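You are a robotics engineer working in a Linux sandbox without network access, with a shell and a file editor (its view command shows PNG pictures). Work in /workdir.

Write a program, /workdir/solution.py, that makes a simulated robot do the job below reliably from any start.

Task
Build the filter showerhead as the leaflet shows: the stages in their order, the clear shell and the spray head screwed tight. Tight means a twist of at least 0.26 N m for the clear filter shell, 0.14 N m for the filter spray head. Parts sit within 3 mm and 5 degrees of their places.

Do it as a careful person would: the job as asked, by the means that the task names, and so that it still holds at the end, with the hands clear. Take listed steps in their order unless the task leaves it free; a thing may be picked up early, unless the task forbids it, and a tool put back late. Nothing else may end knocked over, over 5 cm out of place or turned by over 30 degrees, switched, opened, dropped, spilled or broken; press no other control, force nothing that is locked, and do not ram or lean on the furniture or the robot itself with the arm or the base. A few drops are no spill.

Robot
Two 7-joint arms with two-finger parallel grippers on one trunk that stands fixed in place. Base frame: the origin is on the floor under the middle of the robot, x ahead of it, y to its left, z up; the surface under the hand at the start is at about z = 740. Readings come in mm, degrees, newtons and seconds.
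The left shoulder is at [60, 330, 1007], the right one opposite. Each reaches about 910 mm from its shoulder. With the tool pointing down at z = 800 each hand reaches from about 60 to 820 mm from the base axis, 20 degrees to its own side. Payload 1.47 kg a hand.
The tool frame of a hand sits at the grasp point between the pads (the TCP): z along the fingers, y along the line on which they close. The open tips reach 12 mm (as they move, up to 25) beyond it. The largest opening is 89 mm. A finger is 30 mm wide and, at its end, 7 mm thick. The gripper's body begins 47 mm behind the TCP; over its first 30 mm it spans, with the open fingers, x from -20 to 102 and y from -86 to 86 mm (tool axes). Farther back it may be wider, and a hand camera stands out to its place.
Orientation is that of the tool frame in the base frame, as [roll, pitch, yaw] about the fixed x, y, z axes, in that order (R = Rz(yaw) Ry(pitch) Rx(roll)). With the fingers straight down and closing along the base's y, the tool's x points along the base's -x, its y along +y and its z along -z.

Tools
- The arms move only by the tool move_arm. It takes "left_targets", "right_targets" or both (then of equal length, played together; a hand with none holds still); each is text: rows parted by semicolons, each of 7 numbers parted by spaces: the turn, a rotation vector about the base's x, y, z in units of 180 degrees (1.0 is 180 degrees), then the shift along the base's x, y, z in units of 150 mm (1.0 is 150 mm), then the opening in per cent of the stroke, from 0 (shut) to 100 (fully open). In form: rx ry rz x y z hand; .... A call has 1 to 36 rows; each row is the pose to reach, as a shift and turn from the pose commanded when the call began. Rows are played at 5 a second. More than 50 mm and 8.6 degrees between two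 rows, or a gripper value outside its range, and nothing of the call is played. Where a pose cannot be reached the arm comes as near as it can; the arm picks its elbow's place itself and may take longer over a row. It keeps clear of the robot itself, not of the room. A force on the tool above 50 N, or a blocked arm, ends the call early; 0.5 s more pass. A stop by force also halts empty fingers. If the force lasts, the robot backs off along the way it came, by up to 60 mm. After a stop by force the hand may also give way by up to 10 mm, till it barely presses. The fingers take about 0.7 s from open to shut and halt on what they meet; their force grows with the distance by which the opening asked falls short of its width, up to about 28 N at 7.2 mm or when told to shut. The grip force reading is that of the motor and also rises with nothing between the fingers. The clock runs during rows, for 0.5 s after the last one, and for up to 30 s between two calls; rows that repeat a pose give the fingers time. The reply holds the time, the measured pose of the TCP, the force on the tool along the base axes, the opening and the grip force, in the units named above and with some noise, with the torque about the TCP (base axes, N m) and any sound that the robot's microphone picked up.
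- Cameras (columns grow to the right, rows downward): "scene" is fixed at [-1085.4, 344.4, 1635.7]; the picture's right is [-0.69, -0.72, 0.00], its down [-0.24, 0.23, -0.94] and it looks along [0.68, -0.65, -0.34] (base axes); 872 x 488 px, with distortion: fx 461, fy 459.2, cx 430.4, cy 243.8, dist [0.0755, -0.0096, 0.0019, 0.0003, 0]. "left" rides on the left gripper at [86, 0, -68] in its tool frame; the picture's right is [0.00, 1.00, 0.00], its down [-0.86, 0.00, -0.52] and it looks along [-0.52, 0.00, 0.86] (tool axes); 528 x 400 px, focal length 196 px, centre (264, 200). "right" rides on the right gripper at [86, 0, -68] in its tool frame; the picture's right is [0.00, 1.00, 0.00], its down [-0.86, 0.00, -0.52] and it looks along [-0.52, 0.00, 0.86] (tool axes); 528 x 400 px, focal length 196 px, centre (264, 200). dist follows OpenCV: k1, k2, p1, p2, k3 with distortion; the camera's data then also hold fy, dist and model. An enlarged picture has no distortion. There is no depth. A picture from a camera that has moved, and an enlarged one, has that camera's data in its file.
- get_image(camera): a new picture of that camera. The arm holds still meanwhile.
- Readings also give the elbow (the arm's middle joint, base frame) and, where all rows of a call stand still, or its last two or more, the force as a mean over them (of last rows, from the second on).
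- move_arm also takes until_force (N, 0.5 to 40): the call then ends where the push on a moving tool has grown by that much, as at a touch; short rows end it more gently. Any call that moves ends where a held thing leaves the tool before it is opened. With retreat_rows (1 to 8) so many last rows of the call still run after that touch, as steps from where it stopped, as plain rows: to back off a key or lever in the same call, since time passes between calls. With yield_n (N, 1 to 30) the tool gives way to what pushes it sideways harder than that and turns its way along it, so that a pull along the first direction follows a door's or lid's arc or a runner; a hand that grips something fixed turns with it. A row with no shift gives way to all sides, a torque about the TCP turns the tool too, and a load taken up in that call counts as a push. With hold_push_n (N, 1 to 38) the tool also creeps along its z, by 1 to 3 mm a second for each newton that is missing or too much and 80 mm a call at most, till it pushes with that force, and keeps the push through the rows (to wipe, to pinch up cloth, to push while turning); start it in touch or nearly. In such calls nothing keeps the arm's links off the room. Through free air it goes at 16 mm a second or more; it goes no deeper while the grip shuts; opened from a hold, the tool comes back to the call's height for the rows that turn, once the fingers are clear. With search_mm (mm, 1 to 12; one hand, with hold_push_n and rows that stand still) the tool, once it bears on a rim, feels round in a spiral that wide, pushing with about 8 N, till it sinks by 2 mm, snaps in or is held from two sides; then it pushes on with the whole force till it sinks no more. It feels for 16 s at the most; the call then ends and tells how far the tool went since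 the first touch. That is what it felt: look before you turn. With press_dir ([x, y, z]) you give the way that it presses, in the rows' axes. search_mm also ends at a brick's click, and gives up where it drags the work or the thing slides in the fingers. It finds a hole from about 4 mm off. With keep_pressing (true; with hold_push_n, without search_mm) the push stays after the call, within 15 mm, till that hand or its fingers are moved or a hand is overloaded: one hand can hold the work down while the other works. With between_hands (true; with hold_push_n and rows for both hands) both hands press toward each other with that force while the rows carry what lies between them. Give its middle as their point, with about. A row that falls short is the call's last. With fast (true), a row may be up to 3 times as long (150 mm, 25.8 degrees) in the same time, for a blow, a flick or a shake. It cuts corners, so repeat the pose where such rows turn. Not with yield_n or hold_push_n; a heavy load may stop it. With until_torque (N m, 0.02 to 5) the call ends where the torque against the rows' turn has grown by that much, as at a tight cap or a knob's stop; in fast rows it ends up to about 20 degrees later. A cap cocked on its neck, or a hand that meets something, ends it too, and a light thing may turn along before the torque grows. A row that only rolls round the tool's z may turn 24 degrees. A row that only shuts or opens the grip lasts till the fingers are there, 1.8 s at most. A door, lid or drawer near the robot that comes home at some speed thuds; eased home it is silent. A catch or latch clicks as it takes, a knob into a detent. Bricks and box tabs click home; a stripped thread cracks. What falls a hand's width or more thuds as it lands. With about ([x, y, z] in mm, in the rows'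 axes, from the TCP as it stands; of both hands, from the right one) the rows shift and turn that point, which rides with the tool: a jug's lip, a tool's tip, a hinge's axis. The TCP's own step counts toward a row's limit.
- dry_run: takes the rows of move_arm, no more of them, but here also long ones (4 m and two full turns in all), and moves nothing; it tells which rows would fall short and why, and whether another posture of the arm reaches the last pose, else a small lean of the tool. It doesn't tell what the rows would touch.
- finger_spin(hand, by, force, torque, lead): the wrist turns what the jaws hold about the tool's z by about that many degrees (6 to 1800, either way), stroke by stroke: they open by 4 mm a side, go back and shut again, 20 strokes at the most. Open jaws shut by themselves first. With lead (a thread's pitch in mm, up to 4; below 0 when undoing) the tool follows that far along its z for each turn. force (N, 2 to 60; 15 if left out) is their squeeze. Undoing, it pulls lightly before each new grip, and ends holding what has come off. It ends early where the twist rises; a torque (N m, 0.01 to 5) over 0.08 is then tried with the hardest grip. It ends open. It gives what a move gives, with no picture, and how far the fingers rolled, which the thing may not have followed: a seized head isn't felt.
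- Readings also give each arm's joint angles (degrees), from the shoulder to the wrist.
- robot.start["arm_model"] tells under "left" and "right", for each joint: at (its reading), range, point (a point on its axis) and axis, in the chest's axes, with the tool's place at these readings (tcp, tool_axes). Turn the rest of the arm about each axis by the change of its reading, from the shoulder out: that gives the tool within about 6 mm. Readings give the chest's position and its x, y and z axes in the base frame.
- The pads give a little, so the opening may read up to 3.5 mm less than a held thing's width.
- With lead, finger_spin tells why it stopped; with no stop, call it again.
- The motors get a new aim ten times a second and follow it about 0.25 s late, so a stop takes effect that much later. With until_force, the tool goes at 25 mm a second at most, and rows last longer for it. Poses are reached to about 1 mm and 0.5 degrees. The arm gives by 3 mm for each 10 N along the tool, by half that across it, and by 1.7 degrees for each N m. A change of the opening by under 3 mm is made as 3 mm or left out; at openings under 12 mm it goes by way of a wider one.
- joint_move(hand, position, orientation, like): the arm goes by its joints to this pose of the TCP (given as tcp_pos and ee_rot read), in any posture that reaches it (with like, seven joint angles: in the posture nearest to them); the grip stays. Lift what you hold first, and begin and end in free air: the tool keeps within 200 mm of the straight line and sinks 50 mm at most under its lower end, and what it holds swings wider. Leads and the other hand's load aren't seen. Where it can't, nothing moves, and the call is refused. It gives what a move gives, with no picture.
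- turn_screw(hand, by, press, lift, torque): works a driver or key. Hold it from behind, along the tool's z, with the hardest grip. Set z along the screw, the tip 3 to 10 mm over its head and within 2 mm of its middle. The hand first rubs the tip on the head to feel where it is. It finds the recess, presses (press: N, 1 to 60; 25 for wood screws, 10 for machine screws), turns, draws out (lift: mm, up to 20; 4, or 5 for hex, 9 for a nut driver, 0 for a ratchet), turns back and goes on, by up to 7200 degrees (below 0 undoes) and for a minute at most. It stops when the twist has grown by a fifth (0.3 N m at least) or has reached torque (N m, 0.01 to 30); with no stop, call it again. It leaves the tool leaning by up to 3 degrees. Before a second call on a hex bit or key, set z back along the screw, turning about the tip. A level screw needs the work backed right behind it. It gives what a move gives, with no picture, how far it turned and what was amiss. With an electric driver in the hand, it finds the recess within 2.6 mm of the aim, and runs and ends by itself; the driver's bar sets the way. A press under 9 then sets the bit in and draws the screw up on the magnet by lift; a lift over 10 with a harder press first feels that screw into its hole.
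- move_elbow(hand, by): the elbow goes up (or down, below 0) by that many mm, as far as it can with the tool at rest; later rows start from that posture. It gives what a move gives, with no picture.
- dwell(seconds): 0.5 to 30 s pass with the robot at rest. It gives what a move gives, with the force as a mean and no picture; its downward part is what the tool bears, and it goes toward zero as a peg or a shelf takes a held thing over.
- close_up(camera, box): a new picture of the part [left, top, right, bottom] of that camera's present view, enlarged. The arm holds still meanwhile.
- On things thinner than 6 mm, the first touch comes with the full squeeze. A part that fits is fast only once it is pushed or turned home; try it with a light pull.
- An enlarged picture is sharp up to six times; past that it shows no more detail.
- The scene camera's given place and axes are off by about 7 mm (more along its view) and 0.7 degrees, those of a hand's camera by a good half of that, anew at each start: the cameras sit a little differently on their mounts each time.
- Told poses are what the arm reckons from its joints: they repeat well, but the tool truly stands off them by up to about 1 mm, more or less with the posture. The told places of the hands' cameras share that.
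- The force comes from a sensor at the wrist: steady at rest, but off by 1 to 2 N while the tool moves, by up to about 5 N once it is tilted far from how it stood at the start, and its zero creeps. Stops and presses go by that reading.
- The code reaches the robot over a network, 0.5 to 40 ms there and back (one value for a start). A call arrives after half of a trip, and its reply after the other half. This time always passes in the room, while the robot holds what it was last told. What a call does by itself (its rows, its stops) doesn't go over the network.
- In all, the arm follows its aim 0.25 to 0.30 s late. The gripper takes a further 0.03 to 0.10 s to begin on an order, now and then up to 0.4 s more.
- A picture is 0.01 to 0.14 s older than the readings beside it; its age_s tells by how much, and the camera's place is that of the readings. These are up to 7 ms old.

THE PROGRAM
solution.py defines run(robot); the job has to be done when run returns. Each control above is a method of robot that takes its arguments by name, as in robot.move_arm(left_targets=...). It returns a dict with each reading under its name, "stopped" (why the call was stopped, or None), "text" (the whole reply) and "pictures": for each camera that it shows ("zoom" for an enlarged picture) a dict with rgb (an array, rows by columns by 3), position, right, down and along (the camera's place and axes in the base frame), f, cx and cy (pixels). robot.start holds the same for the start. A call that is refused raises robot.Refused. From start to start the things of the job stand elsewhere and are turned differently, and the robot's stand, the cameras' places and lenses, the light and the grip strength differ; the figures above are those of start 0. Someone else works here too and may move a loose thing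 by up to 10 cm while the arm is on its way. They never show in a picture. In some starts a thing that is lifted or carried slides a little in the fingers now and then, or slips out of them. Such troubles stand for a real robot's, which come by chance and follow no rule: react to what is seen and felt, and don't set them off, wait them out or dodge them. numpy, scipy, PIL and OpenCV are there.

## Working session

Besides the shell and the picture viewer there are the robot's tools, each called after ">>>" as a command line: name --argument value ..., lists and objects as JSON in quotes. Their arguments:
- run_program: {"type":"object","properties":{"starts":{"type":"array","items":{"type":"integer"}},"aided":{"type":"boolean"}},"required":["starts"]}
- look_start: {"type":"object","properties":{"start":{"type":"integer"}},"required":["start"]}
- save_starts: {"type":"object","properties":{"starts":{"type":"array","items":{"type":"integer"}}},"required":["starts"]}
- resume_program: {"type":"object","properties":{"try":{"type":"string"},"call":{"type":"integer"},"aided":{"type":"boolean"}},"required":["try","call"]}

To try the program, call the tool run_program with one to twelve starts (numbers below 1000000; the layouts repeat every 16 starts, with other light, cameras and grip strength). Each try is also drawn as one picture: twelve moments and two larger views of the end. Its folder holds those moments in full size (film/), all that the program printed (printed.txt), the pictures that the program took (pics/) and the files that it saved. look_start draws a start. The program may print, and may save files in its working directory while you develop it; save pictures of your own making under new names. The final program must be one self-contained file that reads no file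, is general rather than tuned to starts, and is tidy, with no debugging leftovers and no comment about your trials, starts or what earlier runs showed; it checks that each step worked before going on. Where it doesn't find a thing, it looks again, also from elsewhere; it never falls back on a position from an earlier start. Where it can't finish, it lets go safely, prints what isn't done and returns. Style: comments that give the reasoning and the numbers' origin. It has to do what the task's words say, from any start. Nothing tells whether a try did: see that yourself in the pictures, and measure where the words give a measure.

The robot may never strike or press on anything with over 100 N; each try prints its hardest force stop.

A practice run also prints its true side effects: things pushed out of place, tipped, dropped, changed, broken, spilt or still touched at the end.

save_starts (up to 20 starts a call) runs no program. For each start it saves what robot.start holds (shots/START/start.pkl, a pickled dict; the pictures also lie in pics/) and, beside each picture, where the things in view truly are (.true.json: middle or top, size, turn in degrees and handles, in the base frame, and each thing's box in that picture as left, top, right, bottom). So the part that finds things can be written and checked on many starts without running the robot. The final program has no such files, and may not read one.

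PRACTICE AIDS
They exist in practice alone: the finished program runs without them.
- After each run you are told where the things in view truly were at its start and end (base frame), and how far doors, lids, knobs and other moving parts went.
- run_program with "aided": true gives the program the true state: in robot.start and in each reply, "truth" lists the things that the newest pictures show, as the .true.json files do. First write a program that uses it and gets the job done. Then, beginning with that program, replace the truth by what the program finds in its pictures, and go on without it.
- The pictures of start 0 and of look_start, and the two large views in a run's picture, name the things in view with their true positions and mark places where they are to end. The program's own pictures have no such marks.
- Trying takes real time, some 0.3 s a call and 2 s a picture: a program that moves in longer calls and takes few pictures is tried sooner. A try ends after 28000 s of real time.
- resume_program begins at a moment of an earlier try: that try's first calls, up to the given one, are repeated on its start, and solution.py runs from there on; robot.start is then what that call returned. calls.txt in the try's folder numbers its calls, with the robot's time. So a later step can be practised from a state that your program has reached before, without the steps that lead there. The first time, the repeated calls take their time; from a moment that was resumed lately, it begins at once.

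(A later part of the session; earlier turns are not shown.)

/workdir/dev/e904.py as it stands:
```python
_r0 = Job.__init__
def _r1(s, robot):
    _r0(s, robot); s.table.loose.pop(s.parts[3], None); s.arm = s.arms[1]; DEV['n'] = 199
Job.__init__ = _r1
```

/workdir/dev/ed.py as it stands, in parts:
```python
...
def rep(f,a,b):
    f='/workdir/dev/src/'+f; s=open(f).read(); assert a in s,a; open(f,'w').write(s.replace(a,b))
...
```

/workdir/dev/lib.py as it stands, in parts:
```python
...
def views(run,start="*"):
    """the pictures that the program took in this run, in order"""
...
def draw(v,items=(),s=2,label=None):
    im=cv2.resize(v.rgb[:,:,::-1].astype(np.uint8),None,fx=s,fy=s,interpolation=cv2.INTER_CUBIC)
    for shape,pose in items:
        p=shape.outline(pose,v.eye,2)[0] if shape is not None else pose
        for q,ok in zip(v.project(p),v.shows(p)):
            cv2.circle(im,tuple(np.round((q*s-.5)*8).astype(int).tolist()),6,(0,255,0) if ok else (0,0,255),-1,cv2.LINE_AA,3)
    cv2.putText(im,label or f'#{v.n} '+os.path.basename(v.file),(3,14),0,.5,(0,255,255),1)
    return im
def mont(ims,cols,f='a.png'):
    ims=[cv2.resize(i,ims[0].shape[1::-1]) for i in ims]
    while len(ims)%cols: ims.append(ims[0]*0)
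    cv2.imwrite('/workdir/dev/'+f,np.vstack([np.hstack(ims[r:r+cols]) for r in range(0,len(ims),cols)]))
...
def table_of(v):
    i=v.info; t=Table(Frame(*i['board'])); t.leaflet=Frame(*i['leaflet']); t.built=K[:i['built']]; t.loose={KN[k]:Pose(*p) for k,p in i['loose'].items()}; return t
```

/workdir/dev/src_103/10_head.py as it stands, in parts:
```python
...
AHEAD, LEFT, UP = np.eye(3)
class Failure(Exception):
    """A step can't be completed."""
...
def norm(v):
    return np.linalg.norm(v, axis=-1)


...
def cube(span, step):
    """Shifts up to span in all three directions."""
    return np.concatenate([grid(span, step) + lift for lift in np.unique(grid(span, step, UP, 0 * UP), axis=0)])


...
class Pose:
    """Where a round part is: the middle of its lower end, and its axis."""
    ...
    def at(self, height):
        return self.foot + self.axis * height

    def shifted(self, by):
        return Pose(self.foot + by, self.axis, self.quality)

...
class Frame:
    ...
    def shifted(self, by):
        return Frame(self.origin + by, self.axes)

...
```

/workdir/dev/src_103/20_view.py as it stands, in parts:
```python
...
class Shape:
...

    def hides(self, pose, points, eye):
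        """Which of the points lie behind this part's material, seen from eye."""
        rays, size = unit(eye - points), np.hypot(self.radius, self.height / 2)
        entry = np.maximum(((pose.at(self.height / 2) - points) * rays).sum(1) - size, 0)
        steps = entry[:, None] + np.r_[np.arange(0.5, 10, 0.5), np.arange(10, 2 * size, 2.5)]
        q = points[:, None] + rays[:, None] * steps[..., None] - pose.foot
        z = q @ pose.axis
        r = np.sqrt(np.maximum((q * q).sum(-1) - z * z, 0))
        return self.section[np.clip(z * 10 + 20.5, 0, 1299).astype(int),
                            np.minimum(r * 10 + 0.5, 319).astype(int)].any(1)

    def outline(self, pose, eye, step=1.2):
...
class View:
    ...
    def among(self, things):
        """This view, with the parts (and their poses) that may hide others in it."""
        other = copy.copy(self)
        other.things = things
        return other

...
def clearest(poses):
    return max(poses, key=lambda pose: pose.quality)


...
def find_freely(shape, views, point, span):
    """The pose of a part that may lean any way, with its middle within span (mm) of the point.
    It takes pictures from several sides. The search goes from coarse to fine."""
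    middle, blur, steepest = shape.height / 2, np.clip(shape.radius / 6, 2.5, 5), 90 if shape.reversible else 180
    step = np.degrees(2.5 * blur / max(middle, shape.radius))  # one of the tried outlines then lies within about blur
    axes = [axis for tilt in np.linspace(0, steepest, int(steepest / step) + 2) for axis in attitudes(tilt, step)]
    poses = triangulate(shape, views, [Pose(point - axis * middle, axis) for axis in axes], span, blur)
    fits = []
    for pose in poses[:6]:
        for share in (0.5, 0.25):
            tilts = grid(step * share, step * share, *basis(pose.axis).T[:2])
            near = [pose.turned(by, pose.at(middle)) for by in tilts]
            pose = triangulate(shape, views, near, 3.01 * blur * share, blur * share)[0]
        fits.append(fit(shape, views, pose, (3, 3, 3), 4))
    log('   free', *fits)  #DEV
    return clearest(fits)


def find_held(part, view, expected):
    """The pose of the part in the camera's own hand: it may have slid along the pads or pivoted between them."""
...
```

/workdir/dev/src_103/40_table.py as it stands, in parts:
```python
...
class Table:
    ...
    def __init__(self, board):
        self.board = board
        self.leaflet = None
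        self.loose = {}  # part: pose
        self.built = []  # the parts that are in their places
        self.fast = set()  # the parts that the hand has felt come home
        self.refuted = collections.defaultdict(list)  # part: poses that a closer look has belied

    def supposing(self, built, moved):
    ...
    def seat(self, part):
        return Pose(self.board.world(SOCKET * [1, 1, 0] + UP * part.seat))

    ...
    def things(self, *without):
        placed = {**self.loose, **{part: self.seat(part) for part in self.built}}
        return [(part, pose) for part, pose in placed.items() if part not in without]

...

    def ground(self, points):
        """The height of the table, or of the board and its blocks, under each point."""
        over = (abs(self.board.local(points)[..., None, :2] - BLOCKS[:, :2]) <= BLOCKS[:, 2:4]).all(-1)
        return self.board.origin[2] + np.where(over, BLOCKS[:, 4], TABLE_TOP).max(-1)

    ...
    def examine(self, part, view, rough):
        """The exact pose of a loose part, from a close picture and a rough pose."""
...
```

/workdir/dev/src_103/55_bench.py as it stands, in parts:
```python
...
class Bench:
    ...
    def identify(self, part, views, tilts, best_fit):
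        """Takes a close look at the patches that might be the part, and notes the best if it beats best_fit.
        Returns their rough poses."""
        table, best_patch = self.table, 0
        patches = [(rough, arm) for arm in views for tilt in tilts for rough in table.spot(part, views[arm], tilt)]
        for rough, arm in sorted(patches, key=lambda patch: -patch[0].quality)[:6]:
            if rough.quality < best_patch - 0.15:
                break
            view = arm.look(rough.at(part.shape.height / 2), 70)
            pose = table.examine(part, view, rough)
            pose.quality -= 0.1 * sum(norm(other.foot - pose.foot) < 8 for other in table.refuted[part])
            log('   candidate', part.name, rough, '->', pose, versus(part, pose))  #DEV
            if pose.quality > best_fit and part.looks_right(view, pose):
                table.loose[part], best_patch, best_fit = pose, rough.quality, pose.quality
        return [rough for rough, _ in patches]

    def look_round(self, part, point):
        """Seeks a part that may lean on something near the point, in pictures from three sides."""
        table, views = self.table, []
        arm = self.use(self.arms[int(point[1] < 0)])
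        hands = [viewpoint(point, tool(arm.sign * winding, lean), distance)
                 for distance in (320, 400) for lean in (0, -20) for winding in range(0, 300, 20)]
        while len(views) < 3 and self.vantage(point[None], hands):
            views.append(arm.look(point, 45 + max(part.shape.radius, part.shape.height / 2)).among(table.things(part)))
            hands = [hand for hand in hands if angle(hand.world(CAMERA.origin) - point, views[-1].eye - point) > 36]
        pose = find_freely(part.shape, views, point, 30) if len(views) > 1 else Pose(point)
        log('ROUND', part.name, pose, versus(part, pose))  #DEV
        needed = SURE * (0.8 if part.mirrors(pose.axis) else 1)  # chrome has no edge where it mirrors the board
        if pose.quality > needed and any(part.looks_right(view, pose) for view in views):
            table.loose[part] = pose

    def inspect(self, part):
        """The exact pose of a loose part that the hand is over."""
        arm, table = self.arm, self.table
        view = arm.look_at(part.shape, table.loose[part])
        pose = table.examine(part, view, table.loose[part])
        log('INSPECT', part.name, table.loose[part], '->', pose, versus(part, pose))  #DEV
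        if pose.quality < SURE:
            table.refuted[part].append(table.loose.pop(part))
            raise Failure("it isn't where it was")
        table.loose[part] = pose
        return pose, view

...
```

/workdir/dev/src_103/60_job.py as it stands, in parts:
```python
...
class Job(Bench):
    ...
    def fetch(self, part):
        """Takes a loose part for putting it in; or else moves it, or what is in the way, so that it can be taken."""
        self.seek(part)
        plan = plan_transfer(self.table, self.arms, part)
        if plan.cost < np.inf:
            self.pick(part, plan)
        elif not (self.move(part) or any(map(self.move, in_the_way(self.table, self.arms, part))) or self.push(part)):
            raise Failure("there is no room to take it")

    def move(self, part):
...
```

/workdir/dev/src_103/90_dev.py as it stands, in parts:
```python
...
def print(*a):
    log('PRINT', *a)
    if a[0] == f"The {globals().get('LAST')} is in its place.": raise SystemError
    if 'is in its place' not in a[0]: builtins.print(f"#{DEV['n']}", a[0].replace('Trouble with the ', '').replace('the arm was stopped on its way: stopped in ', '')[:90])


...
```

```bash
cd /workdir/dev; cat resume.py; cat src/90_dev.py; cat x7.py; cat build.sh
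```

```text
"""resume.py run:start:call[:last part] ... [extra.py] : dev build that goes on from the state at the last picture up to any of these calls"""
import sys,pickle,base64,os,glob
S={}
for a in [a for a in sys.argv[1:] if ':' in a]:
    run,start,call=map(int,a.split(':')[:3]); d=f'/workdir/runs/{run:03d}_start{start}'
    V=[v for v in pickle.load(open(d+'/views.pkl','rb')) if v['n']<=call]; v=V[-1]
    per={side:[w for w in V if w['side']==side][-1] for side in ('left','right')}
    t=[float(l.split()[1]) for l in open(d+'/calls.txt') if l.split()[0]==str(call)][0]
    S[t]=dict(held=v['hold'] and (v['part'],v['hold'],[w['loose'][v['part']] for w in V if w['loose'] and v['part'] in w['loose']][-1]),n=call,last=(a.split(':')+[''])[3].replace('_',' '),v={k:v[k] for k in ('board','leaflet','loose','built','side')},fast=v.get('fast',[]),per={k:{q:w[q] for q in ('mount','offset','brown')} for k,w in per.items()},model=V[0]['model'],lens=V[0]['lens'])
print(list(S))
open('/workdir/dev/_res.py','w').write(f'''
import base64
ALL = pickle.loads(base64.b64decode({base64.b64encode(pickle.dumps(S))!r}))
def _resumed(s, robot):
    RES = ALL[min(ALL, key=lambda t: abs(t - robot.start['time_s']))]; globals()['LAST'] = RES['last']
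    robot.start = dict(robot.start, arm_model=RES['model'], pictures={{k: dict(l, rgb=np.zeros((400, 528, 3))) for k, l in RES['lens'].items()}})
    _jinit(s, robot); v = RES['v']; DEV['n'] = RES['n']
    s.parts = kit(['cotton', 'copper', 'carbon', 'mineral']); s.table = Table(Frame(*v['board'])); s.table.leaflet = Frame(*v['leaflet'])
    s.table.built = s.parts[:v['built']]; s.table.loose = {{p: Pose(*v['loose'][p.name], .8) for p in s.parts if p.name in v['loose']}}
    s.table.fast = {{p for p in s.parts if p.name in RES['fast']}}
    for a in s.arms:
        a.mount_error, a.offset, a.brown = (RES['per'][a.side][q] for q in ('mount', 'offset', 'brown')); a.read(robot.start); a.gap = a.opening
        if a.side == v['side']: s.arm = a
    if RES['held']:
        name, h, src = RES['held']; s.arm.part = next(p for p in s.parts if p.name == name); s.arm.hold = Pose(*h); s.arm.gap = 0; s.source = s.table.board.local(Pose(*src))
Job.__init__ = _resumed
Job.prepare = lambda s: None
Job.cramped = lambda s, p: False
''')
os.system('sh /workdir/dev/build.sh _res.py '+' '.join(a for a in sys.argv[1:] if ':' not in a))


import pickle, sys, time, builtins, traceback
np.set_printoptions(suppress=True, precision=2, linewidth=250)
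DEV = dict(n=0, truth={}, views=[], file=open('log.txt', 'w'), t=time.time(), keep=True)


def log(*a):
    builtins.print(f"#{DEV['n']}", *a, file=DEV['file'], flush=True)


def print(*a):
    log('PRINT', *a)
    if a[0] == f"The {globals().get('LAST')} is in its place.": raise SystemError
    if 'is in its place' not in a[0]: builtins.print(f"#{DEV['n']}", a[0].replace('Trouble with the ', '').replace('the arm was stopped on its way: stopped in ', '')[:90])


def trace(a, r):
    extra = [l for l in r['text'].split('\n') if not l.startswith(('left_', 'right_', 'chest', 'time_s', 'head pan', 'stops so far', 'truth')) and 'joints allow' not in l]
    f = sys._getframe(2); names = []
    while f and len(names) < 4 and f.f_code.co_name not in ('run', 'install'):
        if f.f_code.co_name not in ('play', 'call'): names.append(f.f_code.co_name)
        f = f.f_back
    log(f"      {'<'.join(names)} {a.side[0]} t{r['time_s']}/{time.time()-DEV['t']:.0f} p{np.round(a.hand.origin,1)} w{a.winding(a.hand):.0f} tilt{angle(a.hand.axes[:,2],-UP):.0f} F{a.force} T{a.torque} op{a.opening} g{r[a.side+'_gripper_force']} q{a.joints.round().astype(int)}", *[e[:200] for e in extra])


def versus(part, pose):
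    n = part.name.split(); n = n[0] if n[-1] == 'stage' else n[-1]
    c = pose.at(part.shape.height / 2)
    ts = [t for k, t in DEV['truth'].items() if k.startswith(n)]
    if not ts: return ''
    t = min(ts, key=lambda t: norm(c - t['centre']))
    return f"ERR{np.round(c - t['centre'], 1)} true tilt {t['tilt']} yaw {t['yaw']}" + ('' if t['n'] == DEV['n'] else f" (of #{t['n']})")


class Spy:
    def __init__(s, robot):
        s._r = robot; s.start = robot.start; s.Refused = robot.Refused; s._note(robot.start)
    def _note(s, r):
        for t in r.get('truth') or []:
            n = t['name'].split()
            n = n[0] if n[-1] == 'stage' else n[-1]
            if n == 'screen': n += str(sum(u['name'] == t['name'] for u in r['truth'][:r['truth'].index(t)]))
            DEV['truth'][n] = dict(t, n=DEV['n'])
    def __getattr__(s, k):
        def f(**kw):
            DEV['n'] += 1
            r = getattr(s._r, k)(**kw); s._note(r); return r
        return f


def _names(d): return {p.name: (q.foot, q.axis) for p, q in d.items()}
_vi = View.__init__
def _init(s, pic, arm):
    _vi(s, pic, arm); s.n = DEV['n']; job = DEV['job']; t = job.table
    f = sys._getframe(2)
    while f.f_code.co_name.startswith(('look', '<')): f = f.f_back
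    part = f.f_locals.get('part') or arm.part
    log('      picture', len(DEV['views']), f.f_code.co_name, arm.side)
    DEV['views'].append(dict(n=s.n, side=arm.side, hand=(s.hand.origin, s.hand.axes, s.opening), mount=arm.mount_error, offset=arm.offset, brown=arm.brown,
        why=f.f_code.co_name, part=part and part.name, hold=arm.part and (arm.hold.foot, arm.hold.axis), truths=dict(DEV['truth']),
        board=t and (t.board.origin, t.board.axes), leaflet=t and t.leaflet and (t.leaflet.origin, t.leaflet.axes), loose=t and _names(t.loose), built=t and len(t.built), fast=t and [p.name for p in t.fast]))
    if len(DEV['views']) == 1: DEV['views'][0].update(model=arm.robot.start['arm_model'], lens={a.side: {q: a.lens[q] for q in ('f', 'cx', 'cy')} for a in job.arms})
View.__init__ = _init
_ji = Job.__init__
def _jinit(s, robot): DEV['job'] = s; _ji(s, robot)
Job.__init__ = _jinit
_run = run
def run(robot):
    t = time.time()
    try: _run(Spy(robot))
    except SystemError: pass
    except Exception: log('CRASH', traceback.format_exc()); builtins.print('CRASH', traceback.format_exc()[-90:])
    finally:
        pickle.dump(DEV['views'], open('views.pkl', 'wb'))
        builtins.print(DEV['n'], 'calls', len(DEV['views']), 'pictures', round(time.time() - t), 's, cpu', round(time.process_time()))
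_done = {}
def _mode(job):
    arm = job.arm; part = arm.part
    if part not in _done:
        rng = np.random.default_rng(int(abs(arm.mount_error).sum() * 1e6) + len(_done))
        p = {STAGE: .2, SEAL: .35, SCREEN: .35}.get(part.shape, .6)
        _done[part] = [rng.choice(['carry', 'over', 'over']) if rng.random() < p else None, rng]
    return _done[part]
def _drop(job, m):
    arm, rng = job.arm, m[1]; part = arm.part; log('CHAOS', part.name, m[0]); m[0] = None
    x, y, z = arm.hand.axes.T; s = rng.choice([-1, 1]); foot = arm.hand.world(arm.hold).foot
    goal = arm.hand.turned(y * s * rng.uniform(0, 20), foot).shifted(unit(x * [1, 1, 0] + 1e-6) * rng.choice([-1, 1]) * rng.uniform(0, 10))
    arm.play([(turn_of(h.axes @ arm.hand.axes.T), h.origin - arm.hand.origin) for h in arm.way(arm.hand, goal, 5)], until_force=4)
    arm.grip(part.width + 10)
    raise Failure('chaos')
_ch = Job.check_hold
def _check(self):
    v = _ch(self); m = _mode(self)
    if m[0] == 'over':
        self.arm.shift(-UP * m[1].uniform(0, 10)); _drop(self, m)
    return v
Job.check_hold = _check
_ls = Job.locate_stack
def _locate(self, over):
    m = _mode(self)
    if m[0] == 'carry':
        way = self.route(self.arm, over)
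        self.arm.follow(way[:max(1, int(len(way) * m[1].uniform(.1, .9)))]); _drop(self, m)
    _ls(self, over)
Job.locate_stack = _locate
def print(*a):
    log('PRINT', *a)
    if 'Stopped' in a[0] or 'built' in a[0]: builtins.print(a[0][:70])
# build.sh [final | extra dev files]
cd /workdir/dev
if [ "$1" = final ]; then cat src/[1-8]*.py | grep -v '#DEV' | python -c "
import sys,re; print(re.sub(r'\n{4,}','\n\n\n',sys.stdin.read()).rstrip())" > ../solution.py
else cat src/*.py "$@" > ../solution.py; fi
python -m pyflakes ../solution.py 2>/dev/null || python -m py_compile ../solution.py
python attrs.py
```

```bash
cd /workdir/dev; ls ../runs | tr '\n' ' ' | cut -c1-3000; echo; grep -l ROUND ../runs/*/log.txt | while read f; do d=$(dirname $f); echo $d $(ls $d/pics 2>/dev/null | wc -l) $(grep -c ROUND $f); done
```

```text
002_start1 003_start1 004_start1 005_start1 007_start1 007_start6 008_start6 009_start6 010_start6 011_start6 012_start6 013_start6 014_start6 015_start6 016_start6 017_start6 018_start6 019_start6 020_start6 021_start6 022_start6 023_start6 024_start6 025_start6 026_start6 027_start6 028_start6 029_start6 030_start6 031_start6 032_start6 033_start6 034_start6 035_start0 035_start1 035_start2 035_start3 036_start10 036_start11 036_start12 036_start13 036_start14 036_start15 036_start4 036_start5 036_start6 036_start7 036_start8 036_start9 037_start6 038_start6 039_start1 039_start6 039_start9 040_start1 040_start2 040_start4 040_start7 040_start8 040_start9 041_start1 042_start1 043_start16 043_start17 043_start18 043_start19 043_start20 043_start23 043_start24 043_start25 043_start26 043_start28 043_start29 043_start30 044_start20 045_start17 045_start18 045_start20 045_start24 045_start26 045_start29 046_start18 047_start18 048_start18 049_start32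 049_start34 049_start35 049_start36 049_start37 049_start39 049_start40 049_start42 049_start44 049_start45 049_start46 049_start47 050_start37 051_start24 052_start48 052_start49 052_start50 052_start54 052_start55 052_start57 052_start59 052_start60 052_start61 052_start63 053_start50 054_start64 054_start65 054_start66 054_start67 054_start68 054_start69 054_start71 054_start72 054_start73 054_start75 054_start77 054_start79 055_start75 056_start75 057_start75 058_start75 059_start75 060_start68 061_start68 062_start68 063_start80 063_start81 063_start82 063_start83 063_start86 063_start88 063_start90 063_start91 063_start92 063_start93 063_start94 063_start95 064_start92 065_start92 066_start100 066_start101 066_start102 066_start103 066_start105 066_start106 066_start107 066_start109 066_start96 066_start97 066_start98 066_start99 067_start96 068_start106 069_start99 070_start102 071_start102 072_start106 073_start200 073_start201 073_start202 073_start203 073_start204 073_start205 073_start206 073_start207 073_start208 073_start209 073_start210 073_start211 074_start304 074_start306 074_start307 074_start308 074_start309 074_start310 074_start311 074_start312 074_start313 074_start316 074_start317 074_start318 075_start311 076_start306 077_start401 077_start402 077_start403 077_start404 077_start405 077_start406 077_start407 077_start409 077_start410 077_start411 077_start414 077_start415 081_start1032 081_start411 081_start500 081_start501 081_start502 081_start5021 081_start503 081_start505 081_start506 081_start508 081_start510 081_start511 082_start500 083_start500 084_start608 084_start609 084_start610 084_start611 084_start612 084_start613 084_start614 084_start615 084_start616 084_start617 084_start618 084_start619 085_start612 085_start613 085_start619 086_start612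 086_start613 086_start619 087_start612 087_start616 087_start618 087_start619 088_start619 089_start612 090_start612 090_start613 090_start618 090_start619 090_start700 090_start701 090_start702 090_start703 090_start704 090_s

../runs/064_start92 0 6
../runs/065_start92 0 1
../runs/066_start101 0 2
../runs/066_start102 0 1
../runs/066_start105 0 4
../runs/066_start107 0 1
../runs/066_start109 0 15
../runs/066_start96 0 1
../runs/066_start97 0 1
../runs/066_start99 0 1
../runs/068_start106 0 1
../runs/069_start99 0 1
../runs/070_start102 0 14
../runs/071_start102 0 1
../runs/072_start106 0 1
../runs/074_start307 302 2
../runs/074_start311 874 43
../runs/077_start403 300 2
../runs/077_start407 300 1
../runs/077_start415 302 1
../runs/081_start502 280 1
../runs/081_start508 302 1
../runs/085_start612 226 1
../runs/085_start619 302 2
../runs/086_start613 164 1
../runs/090_start619 312 1
../runs/090_start701 294 1
../runs/091_start709 326 1
../runs/091_start713 288 1
../runs/091_start715 376 2
../runs/091_start719 360 3
../runs/094_start723 274 1
../runs/094_start727 284 1
../runs/094_start729 284 1
../runs/094_start731 298 1
../runs/102_start814 280 1
../runs/104_start904 156 1
../runs/105_start904 190 4
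```

```bash
cd /workdir/dev; grep -h ROUND ../runs/0[6-9]*/log.txt ../runs/10*/log.txt | grep -v "^$" | awk '{$1="";print}' | cut -c1-150 | grep -v "q0.[0-3]" | head -50; grep -n "picture" ../runs/105_start904/log.txt | head -24
```

```text
 ROUND base [609.6 -65.6 764. ] ax[ 0.04 -0.55 0.83] q0.80 ERR[ 0.3 -0.1 0.9] true tilt 34 yaw 156.0
 ROUND cotton stage [ 648.2 -386.5 740. ] ax[-0.01 0. 1. ] q0.79 ERR[1.1 0.6 0. ] true tilt 0 yaw 178.0
 ROUND upper screen [ 502.7 -283.5 755.4] ax[ 0.01 -0.01 1. ] q0.63 ERR[ 0.7 0.5 -0.6] true tilt 0 yaw -90.0
 ROUND restrictor [ 582.3 -161.8 747.4] ax[-0.01 -0. 1. ] q0.76 ERR[ 0.2 0.2 -0.6] true tilt 0 yaw -112.0
 ROUND base [609.8 -66. 763.3] ax[ 0.04 -0.55 0.83] q0.78 ERR[ 0.6 -0.4 0.2] true tilt 34 yaw 156.0
 ROUND spray head [413. -19.7 813. ] ax[-0. -0. -1.] q0.53 ERR[-0.1 0.3 0.5] true tilt 180 yaw 35.0
 ROUND base [471.3 -37.4 760.8] ax[-0.25 -0.41 0.88] q0.75 ERR[-0. -0.4 0.3] true tilt 29 yaw -82.0
 ROUND base [552.2 58.9 762.1] ax[-0.24 -0.43 0.87] q0.77 ERR[-0.6 -0.5 1. ] true tilt 30 yaw 24.0
 ROUND restrictor [ 494. -109.8 755. ] ax[-0.29 -0.96 0.01] q0.69 ERR[-0.7 -0.4 0. ] true tilt 90 yaw 163.0
 ROUND base [470.4 -38.1 759.6] ax[-0.22 -0.39 0.89] q0.80 ERR[-0.2 -0. -0.9] true tilt 27 yaw -30.0
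 ROUND carbon stage [416. 50.4 769.2] ax[0.29 0.45 0.84] q0.58 ERR[-412. 385.5 768.1] true tilt 180 yaw -121.0
 ROUND carbon stage [426. 72.1 803.4] ax[-0.35 -0.87 0.35] q0.60 ERR[-406.4 398. 798.9] true tilt 180 yaw -121.0
 ROUND carbon stage [412.3 49.4 770.7] ax[0.55 0.5 0.67] q0.56 ERR[-413.8 384.8 768.3] true tilt 180 yaw -121.0
 ROUND carbon stage [420.1 59.6 809.8] ax[-0. 0.01 1. ] q0.72 ERR[-409.9 391.6 809.8] true tilt 180 yaw -121.0
 ROUND carbon stage [424.3 50.8 767.3] ax[-0.22 0.43 0.88] q0.93 ERR[-407.2 385.8 766.4] true tilt 180 yaw -121.0
 ROUND carbon stage [413.2 47.5 770.7] ax[0.46 0.63 0.62] q0.43 ERR[-413.6 384. 768.1] true tilt 180 yaw -121.0
 ROUND carbon stage [408.1 78.3 784.6] ax[ 0.63 -0.78 0.01] q0.43 ERR[-417.4 404.9 777.7] true tilt 180 yaw -121.0
 ROUND carbon stage [424.1 45.9 759.1] ax[-0.29 0.72 0.63] q0.51 ERR[-407.9 382.9 756.6] true tilt 180 yaw -121.0
 ROUND carbon stage [420.1 59.5 810.2] ax[0. 0.02 1. ] q0.80 ERR[-409.9 391.6 810.2] true tilt 180 yaw -121.0
 ROUND carbon stage [420.4 59.8 809.9] ax[-0.01 -0. 1. ] q0.84 ERR[-409.6 391.8 809.9] true tilt 180 yaw -121.0
 ROUND base [563.1 -84.3 761.2] ax[-0.24 -0.41 0.88] q0.66 ERR[ 0.3 0.6 -0.2] true tilt 29 yaw -32.0
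 ROUND base [471.6 4.4 762.1] ax[-0.24 0.44 0.86] q0.76 ERR[-0.1 0.3 0.8] true tilt 30 yaw -99.0
 ROUND base [514.7 13.4 759.8] ax[-0.01 0.21 0.98] q0.80 ERR[0.9 0.1 0.4] true tilt 12 yaw 29.0
 ROUND base [518.5 59.6 758.5] ax[0.04 0.16 0.99] q0.77 ERR[0.1 0.6 0.6] true tilt 10 yaw -90.0
 ROUND seal [514.2 16.4 773.6] ax[ 0.07 -0.6 0.8 ] q0.49 ERR[ -4.6 11.1 -10.7] true tilt 44 yaw -137.0
 ROUND restrictor [470.5 -36.7 890.4] ax[-0.1 -0.7 0.7] q0.70 ERR[ 0.6 -0. -0.3] true tilt 47 yaw 22.0
 ROUND restrictor [470.4 -36.4 890.6] ax[-0.09 -0.73 0.68] q0.68 ERR[ 0.6 0.1 -0.3] true tilt 47 yaw 22.0
 ROUND restrictor [470.2 -36.2 890.1] ax[-0.06 -0.72 0.69] q0.68 ERR[ 0.6 0.3 -0.7] true tilt 47 yaw 22.0
 ROUND restrictor [470.3 -36.4 890.5] ax[-0.07 -0.73 0.68] q0.71 ERR[ 0.7 0.1 -0.4] true tilt 47 yaw 22.0
 ROUND restrictor [470.5 -36.3 890.6] ax[-0.07 -0.73 0.68] q0.61 ERR[ 0.8 0.2 -0.3] true tilt 47 yaw 22.0
 ROUND restrictor [470.2 -36.2 890.4] ax[-0.07 -0.73 0.68] q0.65 ERR[ 0.6 0.2 -0.4] true tilt 47 yaw 22.0
 ROUND restrictor [470.4 -36.1 890.1] ax[-0.07 -0.72 0.69] q0.67 ERR[ 0.7 0.4 -0.7] true tilt 47 yaw 22.0
 ROUND restrictor [470.2 -36.1 890.7] ax[-0.08 -0.73 0.68] q0.68 ERR[ 0.5 0.4 -0.2] true tilt 47 yaw 22.0
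 ROUND restrictor [470.1 -36.1 890.6] ax[-0.07 -0.72 0.69] q0.65 ERR[ 0.5 0.4 -0.2] true tilt 47 yaw 22.0
 ROUND restrictor [468.8 -49.2 902.4] ax[ 0.09 0.74 -0.67] q0.83 ERR[ 0.7 0.4 -0.6] true tilt 47 yaw 22.0
 ROUND restrictor [470.7 -36.3 890.3] ax[-0.1 -0.71 0.69] q0.65 ERR[ 0.8 0.3 -0.4] true tilt 47 yaw 22.0
 ROUND restrictor [468.8 -49.5 902.7] ax[ 0.09 0.74 -0.67] q0.70 ERR[ 0.7 0.2 -0.3] true tilt 47 yaw 22.0
 ROUND restrictor [470.3 -36.4 889.7] ax[-0.08 -0.7 0.71] q0.75 ERR[ 0.6 0.4 -0.9] true tilt 47 yaw 22.0
 ROUND restrictor [470.1 -36.7 889.7] ax[-0.06 -0.67 0.74] q0.56 ERR[ 0.6 0.2 -0.6] true tilt 47 yaw 22.0
 ROUND restrictor [470.4 -36.3 890. ] ax[-0.07 -0.73 0.68] q0.78 ERR[ 0.7 0.2 -0.9] true tilt 47 yaw 22.0
 ROUND base [518.6 59.6 758.9] ax[0.04 0.16 0.99] q0.72 ERR[0.2 0.5 1. ] true tilt 10 yaw -90.0
 ROUND copper stage [514.8 14. 796. ] ax[0. 0.01 1. ] q0.70
 ROUND copper stage [515. 13.7 794.9] ax[-0.03 0.05 1. ] q0.69
 ROUND base [ 412.3 -181.5 761. ] ax[0.01 0.83 0.55] q0.81
 ROUND spray head [641.6 172.3 761.1] ax[-0.96 -0.08 0.26] q0.71
 ROUND copper stage [419.9 10.3 796.3] ax[-0. 0. 1.] q0.83
 ROUND seal [469.3 -39.8 776.6] ax[-0.01 -0.02 1. ] q0.71
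 ROUND spray head [570.5 70.3 762. ] ax[-0.05 0.96 0.26] q0.60 ERR[-0.1 -0.4 -0.4] true tilt 75 yaw -179.0
 ROUND seal [469. -40.3 776.4] ax[-0.02 -0.03 1. ] q0.76 ERR[ 109. -125.3 21.5] true tilt 0 yaw -89.0
 ROUND copper stage [417.2 58.8 792.9] ax[0.1 0.13 0.99] q0.59 ERR[ -92.1 -211.3 44.8] true tilt 0 yaw -116.0
6:#201       picture 0 seen_on_stack right
10:#204       picture 1 seen_on_stack right
14:#206       picture 2 seen_on_stack right
19:#209       picture 3 advance right
21:#211       picture 4 advance right
23:#213       picture 5 advance right
29:#216       picture 6 overlook left
30:#217       picture 7 overlook right
42:#220       picture 8 advance right
44:#222       picture 9 advance right
46:#224       picture 10 advance right
54:#227       picture 11 overlook left
55:#228       picture 12 overlook right
64:#229       picture 13 identify left
68:#231       picture 14 seen_on_stack right
72:#233       picture 15 seen_on_stack right
79:#236       picture 16 overlook left
80:#237       picture 17 overlook right
95:#242       picture 18 inspect left
101:#247       picture 19 pick left
106:#251       picture 20 locate_stack left
109:#253       picture 21 check_hold left
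123:#265       picture 22 advance right
125:#267       picture 23 advance right
```

```bash
cd /workdir/dev; grep ROUND ../runs/0[6-9]*/log.txt ../runs/10*/log.txt | sed 's/..\/runs\///; s/\/log.txt//' | tr -s ' ' | cut -c1-170 | grep "q0.[0-3]" | grep -v 074_start311 | head -50;  grep ROUND ../runs/074_start311/log.txt | tr -s ' ' | head -8; grep -n "cube\|def grid" -A3 src/10_head.py | head -30
```

```text
064_start92:#144 ROUND shell [ 671.4 -265.2 784.2] ax[0. 0. 1.] q0.00 ERR[ 12.4 -14.2 63.7] true tilt 92 yaw 28.0
064_start92:#151 ROUND spray head [716.6 -27.4 788.5] ax[0. 0. 1.] q0.00 ERR[ 11.6 -13.4 41. ] true tilt 0 yaw 127.0
066_start101:#404 ROUND upper screen [225.1 156.7 723.1] ax[-0.93 -0.01 0.37] q0.26 ERR[-245.8 246.6 -70.2] true tilt 0 yaw -90.0
066_start105:#529 ROUND shell [564.8 66. 750.3] ax[0.57 0.29 0.77] q0.23 ERR[ 38.3 44.9 -93.8] true tilt 22 yaw -81.0
066_start105:#543 ROUND shell [287.5 100. 693.7] ax[-0.42 -0.46 0.78] q0.22 ERR[-293.9 37.6 -149.8] true tilt 22 yaw -81.0
066_start109:#674 ROUND carbon stage [ 181.4 -274.7 728.4] ax[-0.99 -0.03 -0.13] q0.29 ERR[-655.6 57.1 720.4] true tilt 180 yaw -121.0
066_start109:#693 ROUND carbon stage [185.6 127.7 754.8] ax[-0.89 0. 0.47] q0.28 ERR[-650.6 459.8 751.1] true tilt 180 yaw -121.0
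066_start109:#720 ROUND carbon stage [ 174.6 -123.8 726.7] ax[ 0.91 -0.01 0.42] q0.24 ERR[-649. 208.2 722.7] true tilt 180 yaw -121.0
066_start109:#734 ROUND carbon stage [ 179. -313.7 742.7] ax[-1. 0.01 0.04] q0.33 ERR[-658. 18.4 736. ] true tilt 180 yaw -121.0
066_start109:#752 ROUND carbon stage [175.2 155. 781.1] ax[-1. -0. -0.05] q0.29 ERR[-661.8 487. 773.8] true tilt 180 yaw -121.0
077_start403:#496 ROUND spray head [513.5 15.6 885. ] ax[-0.78 0. 0.63] q0.25 
077_start407:#115 ROUND base [589. -69.5 729.4] ax[-0.2 0.57 0.8 ] q0.26 
081_start508:#534 ROUND spray head [621.1 -59.8 917.3] ax[-0.09 -0.04 -0.99] q0.28 
085_start612:#208 ROUND spray head [451.3 -21.7 780.1] ax[0. 0. 1.] q0.00 ERR[-241.7 99.3 41.6] true tilt 75 yaw 30.0
085_start619:#232 ROUND spray head [ 304.6 -101.3 780.3] ax[0. 0. 1.] q0.00 ERR[-264.4 -203.3 41.8] true tilt 75 yaw -179.0
086_start613:#126 ROUND cotton stage [219.4 168.4 736.3] ax[ 0.86 -0. 0.5 ] q0.28 ERR[-238.5 590.4 -7.2] true tilt 0 yaw -158.0
091_start709:#125 ROUND base [468.1 -68.3 734.6] ax[ 0.53 -0.28 0.8 ] q0.21 ERR[-70.5 2.5 17.3] true tilt 107 yaw 115.0
091_start715:#488 ROUND spray head [466.2 -29.3 884.4] ax[ 0.79 -0.01 0.61] q0.34 ERR[-60.1 -0.5 124.2] true tilt 180 yaw 152.0
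091_start719:#526 ROUND spray head [413.4 -3.2 877.7] ax[ 0.8 -0. 0.6] q0.28 ERR[ -82.7 -188.3 126.3] true tilt 75 yaw -97.0
094_start731:#420 ROUND shell [468.7 -42.2 754. ] ax[ 0.01 -0.05 1. ] q0.34 ERR[114.5 112.1 33.4] true tilt 92 yaw 162.0
102_start814:#369 ROUND shell [515.9 -40.1 776.3] ax[0.37 0.05 0.93] q0.34 ERR[-57.6 126.5 51.9] true tilt 92 yaw -127.0
#142 ROUND base [ 412.3 -181.5 761. ] ax[0.01 0.83 0.55] q0.81 
#470 ROUND shell [584.1 -32.8 757.1] ax[-0.17 -0.04 0.98] q0.37 
#493 ROUND shell [304.8 -10.4 736.3] ax[-0.01 1. -0.01] q0.24 
#499 ROUND shell [ 852.8 -192.2 768.5] ax[0. 0. 1.] q0.00 
#513 ROUND shell [568. -33.7 776.4] ax[ 0.46 -0.1 0.88] q0.32 
#537 ROUND shell [304.8 -5.1 735.9] ax[-0.01 1. -0.01] q0.25 
#544 ROUND shell [ 850.5 -194.6 768.5] ax[0. 0. 1.] q0.00 
#558 ROUND shell [584.1 -32.2 755.8] ax[-0.16 -0.04 0.99] q0.35 
98:def grid(span, step, u=AHEAD, v=LEFT):
99-    """Shifts up to span along the directions u and v."""
100-    k = np.arange(-int(span / step), int(span / step) + 1) * step
101-    return (k[:, None, None] * u + k[None, :, None] * v).reshape(-1, 3)
--
104:def cube(span, step):
105-    """Shifts up to span in all three directions."""
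106-    return np.concatenate([grid(span, step) + lift for lift in np.unique(grid(span, step, UP, 0 * UP), axis=0)])
107-
```

```bash
cd /workdir/dev; cat ed.py; cat > /tmp/e.py <<'EOF'
from ed import *
rep(V, '''    def hides(self, pose, points, eye):
        """Which of the points lie behind this part's material, seen from eye."""
''', '''    def contains(self, pose, points):
        """Which of the points lie in this part's material."""
        q = points - pose.foot
        z = q @ pose.axis
        r = np.sqrt(np.maximum((q * q).sum(-1) - z * z, 0))
        return self.section[np.clip(z * 10 + 20.5, 0, 1299).astype(int), np.minimum(r * 10 + 0.5, 319).astype(int)] > 0

    def hides(self, pose, points, eye):
        """Which of the points lie behind this part's material, seen from eye."""
''')
rep(V, '''        q = points[:, None] + rays[:, None] * steps[..., None] - pose.foot
        z = q @ pose.axis
        r = np.sqrt(np.maximum((q * q).sum(-1) - z * z, 0))
        return self.section[np.clip(z * 10 + 20.5, 0, 1299).astype(int),
                            np.minimum(r * 10 + 0.5, 319).astype(int)].any(1)
''', '''        return self.contains(pose, points[:, None] + rays[:, None] * steps[..., None]).any(1)
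''')
rep(V, '''    """The pose of a part that may lean any way, with its middle within span (mm) of the point.
''', '''    """The likeliest poses of a part that may lean any way, with its middle within span (mm) of the point.
''')
rep(V, '''    return clearest(fits)


def find_held''', '''    return fits


def find_held''')
rep(T, '''        self.refuted = collections.defaultdict(list)  # part: poses that a closer look has belied
''', '''        self.refuted = collections.defaultdict(list)  # part: noted poses that have led nowhere
''')
rep(T, '''    def ground(self, points):
''', '''    def refute(self, part):
        self.refuted[part].append(self.loose.pop(part))

    def judged(self, part, pose):
        """A fit, less 0.1 of its quality for each time that it has been refuted. It has none if a third
        of it lies inside of other parts, whose edges it has then taken. Only the threaded parts are hollow."""
        shape = part.shape
        points = pose.at(shape.height / 2) + cube(max(shape.radius, shape.height / 2), 2)
        points, solids = points[shape.contains(pose, points)], [] if part.thread else self.things(part)
        inside = sum(other.shape.contains(at, points).mean() for other, at in solids if not other.thread)
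        refuted = sum(norm(other.foot - pose.foot) < 8 for other in self.refuted[part])
        return Pose(pose.foot, pose.axis, (pose.quality - 0.1 * refuted) * (inside < 1 / 3))

    def ground(self, points):
''')
rep(B, '''            pose = table.examine(part, view, rough)
            pose.quality -= 0.1 * sum(norm(other.foot - pose.foot) < 8 for other in table.refuted[part])
''', '''            pose = table.judged(part, table.examine(part, view, rough))
''')
rep(B, '''        pose = find_freely(part.shape, views, point, 30) if len(views) > 1 else Pose(point)
''', '''        poses = find_freely(part.shape, views, point, 30) if len(views) > 1 else [Pose(point)]
        pose = clearest(table.judged(part, pose) for pose in poses)
''')
rep(B, '''            table.refuted[part].append(table.loose.pop(part))
''', '''            table.refute(part)
''')
rep(J, '''            raise Failure("there is no room to take it")
''', '''            self.table.refute(part)  # it may not lie as it seems to, so it is sought anew
            raise Failure("there is no room to take it")
''')
EOF
cp /tmp/e.py _e.py; python _e.py; sed -n 40,97p src/10_head.py
cat > t58.py <<'EOF'
from lib import *
V=views(105,904)
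for idx,name in (((3,4,5),'cotton stage'),((8,9,10),'lower screen')):
    t=table_of(V[idx[0]]); part=KN[name]; t.loose.pop(KN['cotton stage'],None)
    vs=[V[i].among(t.things(part)) for i in idx]
    point=t.seat(part).shifted(UP*10).at(part.shape.height/2)
    for p in find_freely(part.shape,vs,point,30): print(name,p,'->',t.judged(part,p).quality)
mont([draw(V[7],s=1),draw(V[3],s=1)],2)
EOF
OMP_NUM_THREADS=1 python t58.py | grep -v free
```

```text
def sub(f,a,b,new):
    f='/workdir/dev/src/'+f; s=open(f).read(); i=s.index(a); j=s.index(b,i) if b else len(s); open(f,'w').write(s[:i]+new+s[j:])
def rep(f,a,b):
    f='/workdir/dev/src/'+f; s=open(f).read(); assert a in s,a; open(f,'w').write(s.replace(a,b))
H,V,A,P,T,L,B,J,D='10_head.py 20_view.py 30_arm.py 35_parts.py 40_table.py 50_plan.py 55_bench.py 60_job.py 90_dev.py'.split()

def level(degrees):
    """The level unit vector at this angle from the base's x."""
    t = np.radians(degrees)
    return np.stack([np.cos(t), np.sin(t), 0 * t], -1)


def bearing(v):
    return np.degrees(np.arctan2(v[1], v[0]))


def wrap(angle, period=360.0):
    return (angle + period / 2) % period - period / 2


def turn(vector):
    """The matrix of a rotation vector in degrees."""
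    return Rotation.from_rotvec(vector, degrees=True).as_matrix()


def turn_of(matrix):
    return Rotation.from_matrix(matrix).as_rotvec(degrees=True)


def angle(a, b):
    return np.degrees(np.arctan2(norm(np.cross(a, b)), a @ b))


def slant(hand):
    """How far the fingers are from pointing straight down."""
    return angle(hand.axes[:, 2], -UP)


def swing(a, b):
    """The smallest rotation, as a vector, that takes direction a to a nearby direction b."""
    return unit(np.cross(a, b)) * angle(a, b)


def basis(axis, across=None):
    """Axes with z along axis and y toward across; if that is left out, y is level."""
    if across is None:
        across = LEFT if abs(axis[2]) > 0.995 else np.cross(UP, axis)
    x = unit(np.cross(across, axis))
    return np.array([x, np.cross(axis, x), axis]).T


def tool(heading, lean=0.0):
    """The tool's axes with the fingers down and the camera looking along heading.
    A positive lean swings the fingers forward, which lowers the camera."""
    return turn(UP * heading) @ turn([0, -lean, 0]) @ np.diag([-1.0, 1.0, -1.0])


def attitudes(tilt, step):
    """The axes that have this tilt from upright, at most step degrees apart."""
    count = int(np.ceil(360 * np.sin(np.radians(tilt)) / step - 0.01)) or 1
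    return [turn(level(way) * tilt) @ UP for way in np.arange(count) * 360 / count]


cotton stage [420.2 -32.3 777.3] ax[ 0.   -0.44  0.9 ] q0.57 -> 0.0
cotton stage [415.  -43.7 779.9] ax[0.62 0.15 0.77] q0.55 -> 0.0
cotton stage [416.  -33.8 781.5] ax[ 0.46 -0.44  0.77] q0.53 -> 0.0
cotton stage [425.4 -41.6 777.3] ax[-0.42  0.11  0.9 ] q0.00 -> 0.0
cotton stage [423.2 -39.  779.4] ax[-0.14 -0.02  0.99] q0.66 -> 0.0
cotton stage [416.3 -44.2 773. ] ax[ 0.07 -0.18  0.98] q0.00 -> 0.0
lower screen [418.5 -25.5 768.2] ax[ 0.05 -0.71  0.7 ] q0.53 -> 0.0
lower screen [408.7 -48.8 768.1] ax[0.78 0.28 0.56] q0.00 -> 0.0
lower screen [428.4 -18.4 783.1] ax[-0.1  -0.95  0.29] q0.29 -> 0.0
lower screen [444.  -23.5 774. ] ax[-0.52 -0.84  0.16] q0.31 -> 0.30695742
lower screen [428.1 -21.6 774.2] ax[ 0.2   0.95 -0.23] q0.39 -> 0.0
lower screen [417.6 -25.7 768.3] ax[ 0.1  -0.71  0.7 ] q0.54 -> 0.0
```

View /workdir/dev/a.png

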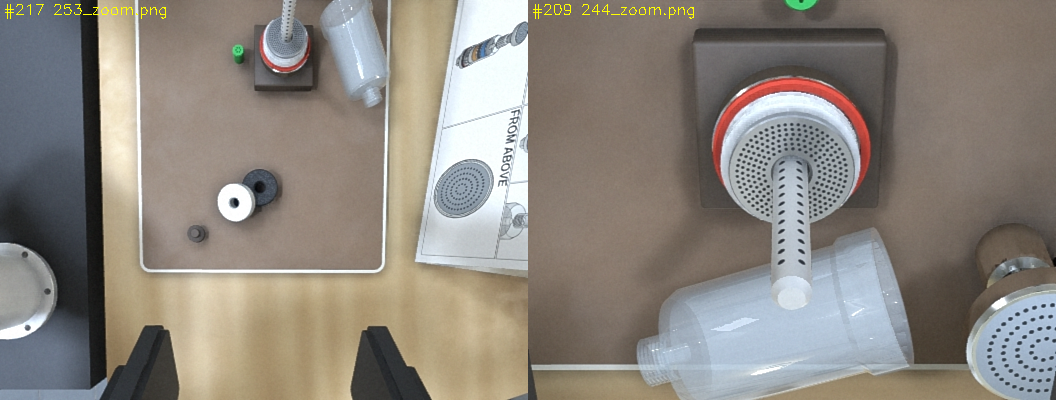

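```bash
cd /workdir/dev; python resume.py 104:904:227:carbon_stage e904.py
```

```text
unknown attrs: []
unused: [] []
[430.4]
```

>>> resume_program --try "103_start904" --call 199 --aided true

```text
start 904: the program ran to its end; ended at 639 s after 166 calls; force stops 0; side effects: none; picture: runs/106_start904/film.png
truly, at the start (base frame, mm): shower filter base middle [419.0, -40.0, 809.0], turned -90.0 degrees; filter housing seal middle [309.0, 84.0, 757.0], turned -90.0 degrees; steel filter screen middle [309.0, 175.0, 758.0], turned -90.0 degrees; cotton filter stage middle [309.0, -337.0, 747.0], turned -146.0 degrees; copper filter stage middle [536.0, 290.0, 747.0], turned -147.0 degrees; carbon filter stage middle [390.0, -198.0, 755.0], turned 32.0 degrees; mineral filter stage middle [412.0, 252.0, 747.0], turned -63.0 degrees; steel filter screen middle [309.0, -255.0, 758.0], turned -90.0 degrees; flow restrictor middle [364.0, -36.0, 757.0], turned 120.0 degrees; clear filter shell middle [505.0, -50.0, 776.0], turned -70.0 degrees; filter spray head middle [486.0, 56.0, 780.0], turned -35.0 degrees; brown work board middle [394.0, -40.0, 752.0], turned -90.0 degrees; shower filter leaflet middle [719.0, -95.0, 873.0], turned -98.0 degrees
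truly, at the end (base frame, mm): shower filter base middle [419.0, -40.0, 809.0], turned -90.0 degrees; filter housing seal middle [420.0, -39.0, 780.0], turned -12.0 degrees; steel filter screen middle [309.0, 175.0, 758.0], turned -90.0 degrees; cotton filter stage middle [419.0, -39.0, 803.0], turned -137.0 degrees; copper filter stage middle [420.0, -40.0, 817.0], turned -147.0 degrees; carbon filter stage middle [420.0, -39.0, 831.0], turned 32.0 degrees; mineral filter stage middle [412.0, 252.0, 747.0], turned -63.0 degrees; steel filter screen middle [420.0, -40.0, 794.0], turned -113.0 degrees; flow restrictor middle [364.0, -36.0, 757.0], turned 120.0 degrees; clear filter shell middle [507.0, -50.0, 776.0], turned -7.0 degrees; filter spray head middle [486.0, 56.0, 780.0], turned -35.0 degrees; brown work board middle [394.0, -40.0, 752.0], turned -90.0 degrees; shower filter leaflet middle [719.0, -95.0, 873.0], turned -98.0 degrees
365 calls 74 pictures 283 s, cpu 49
```

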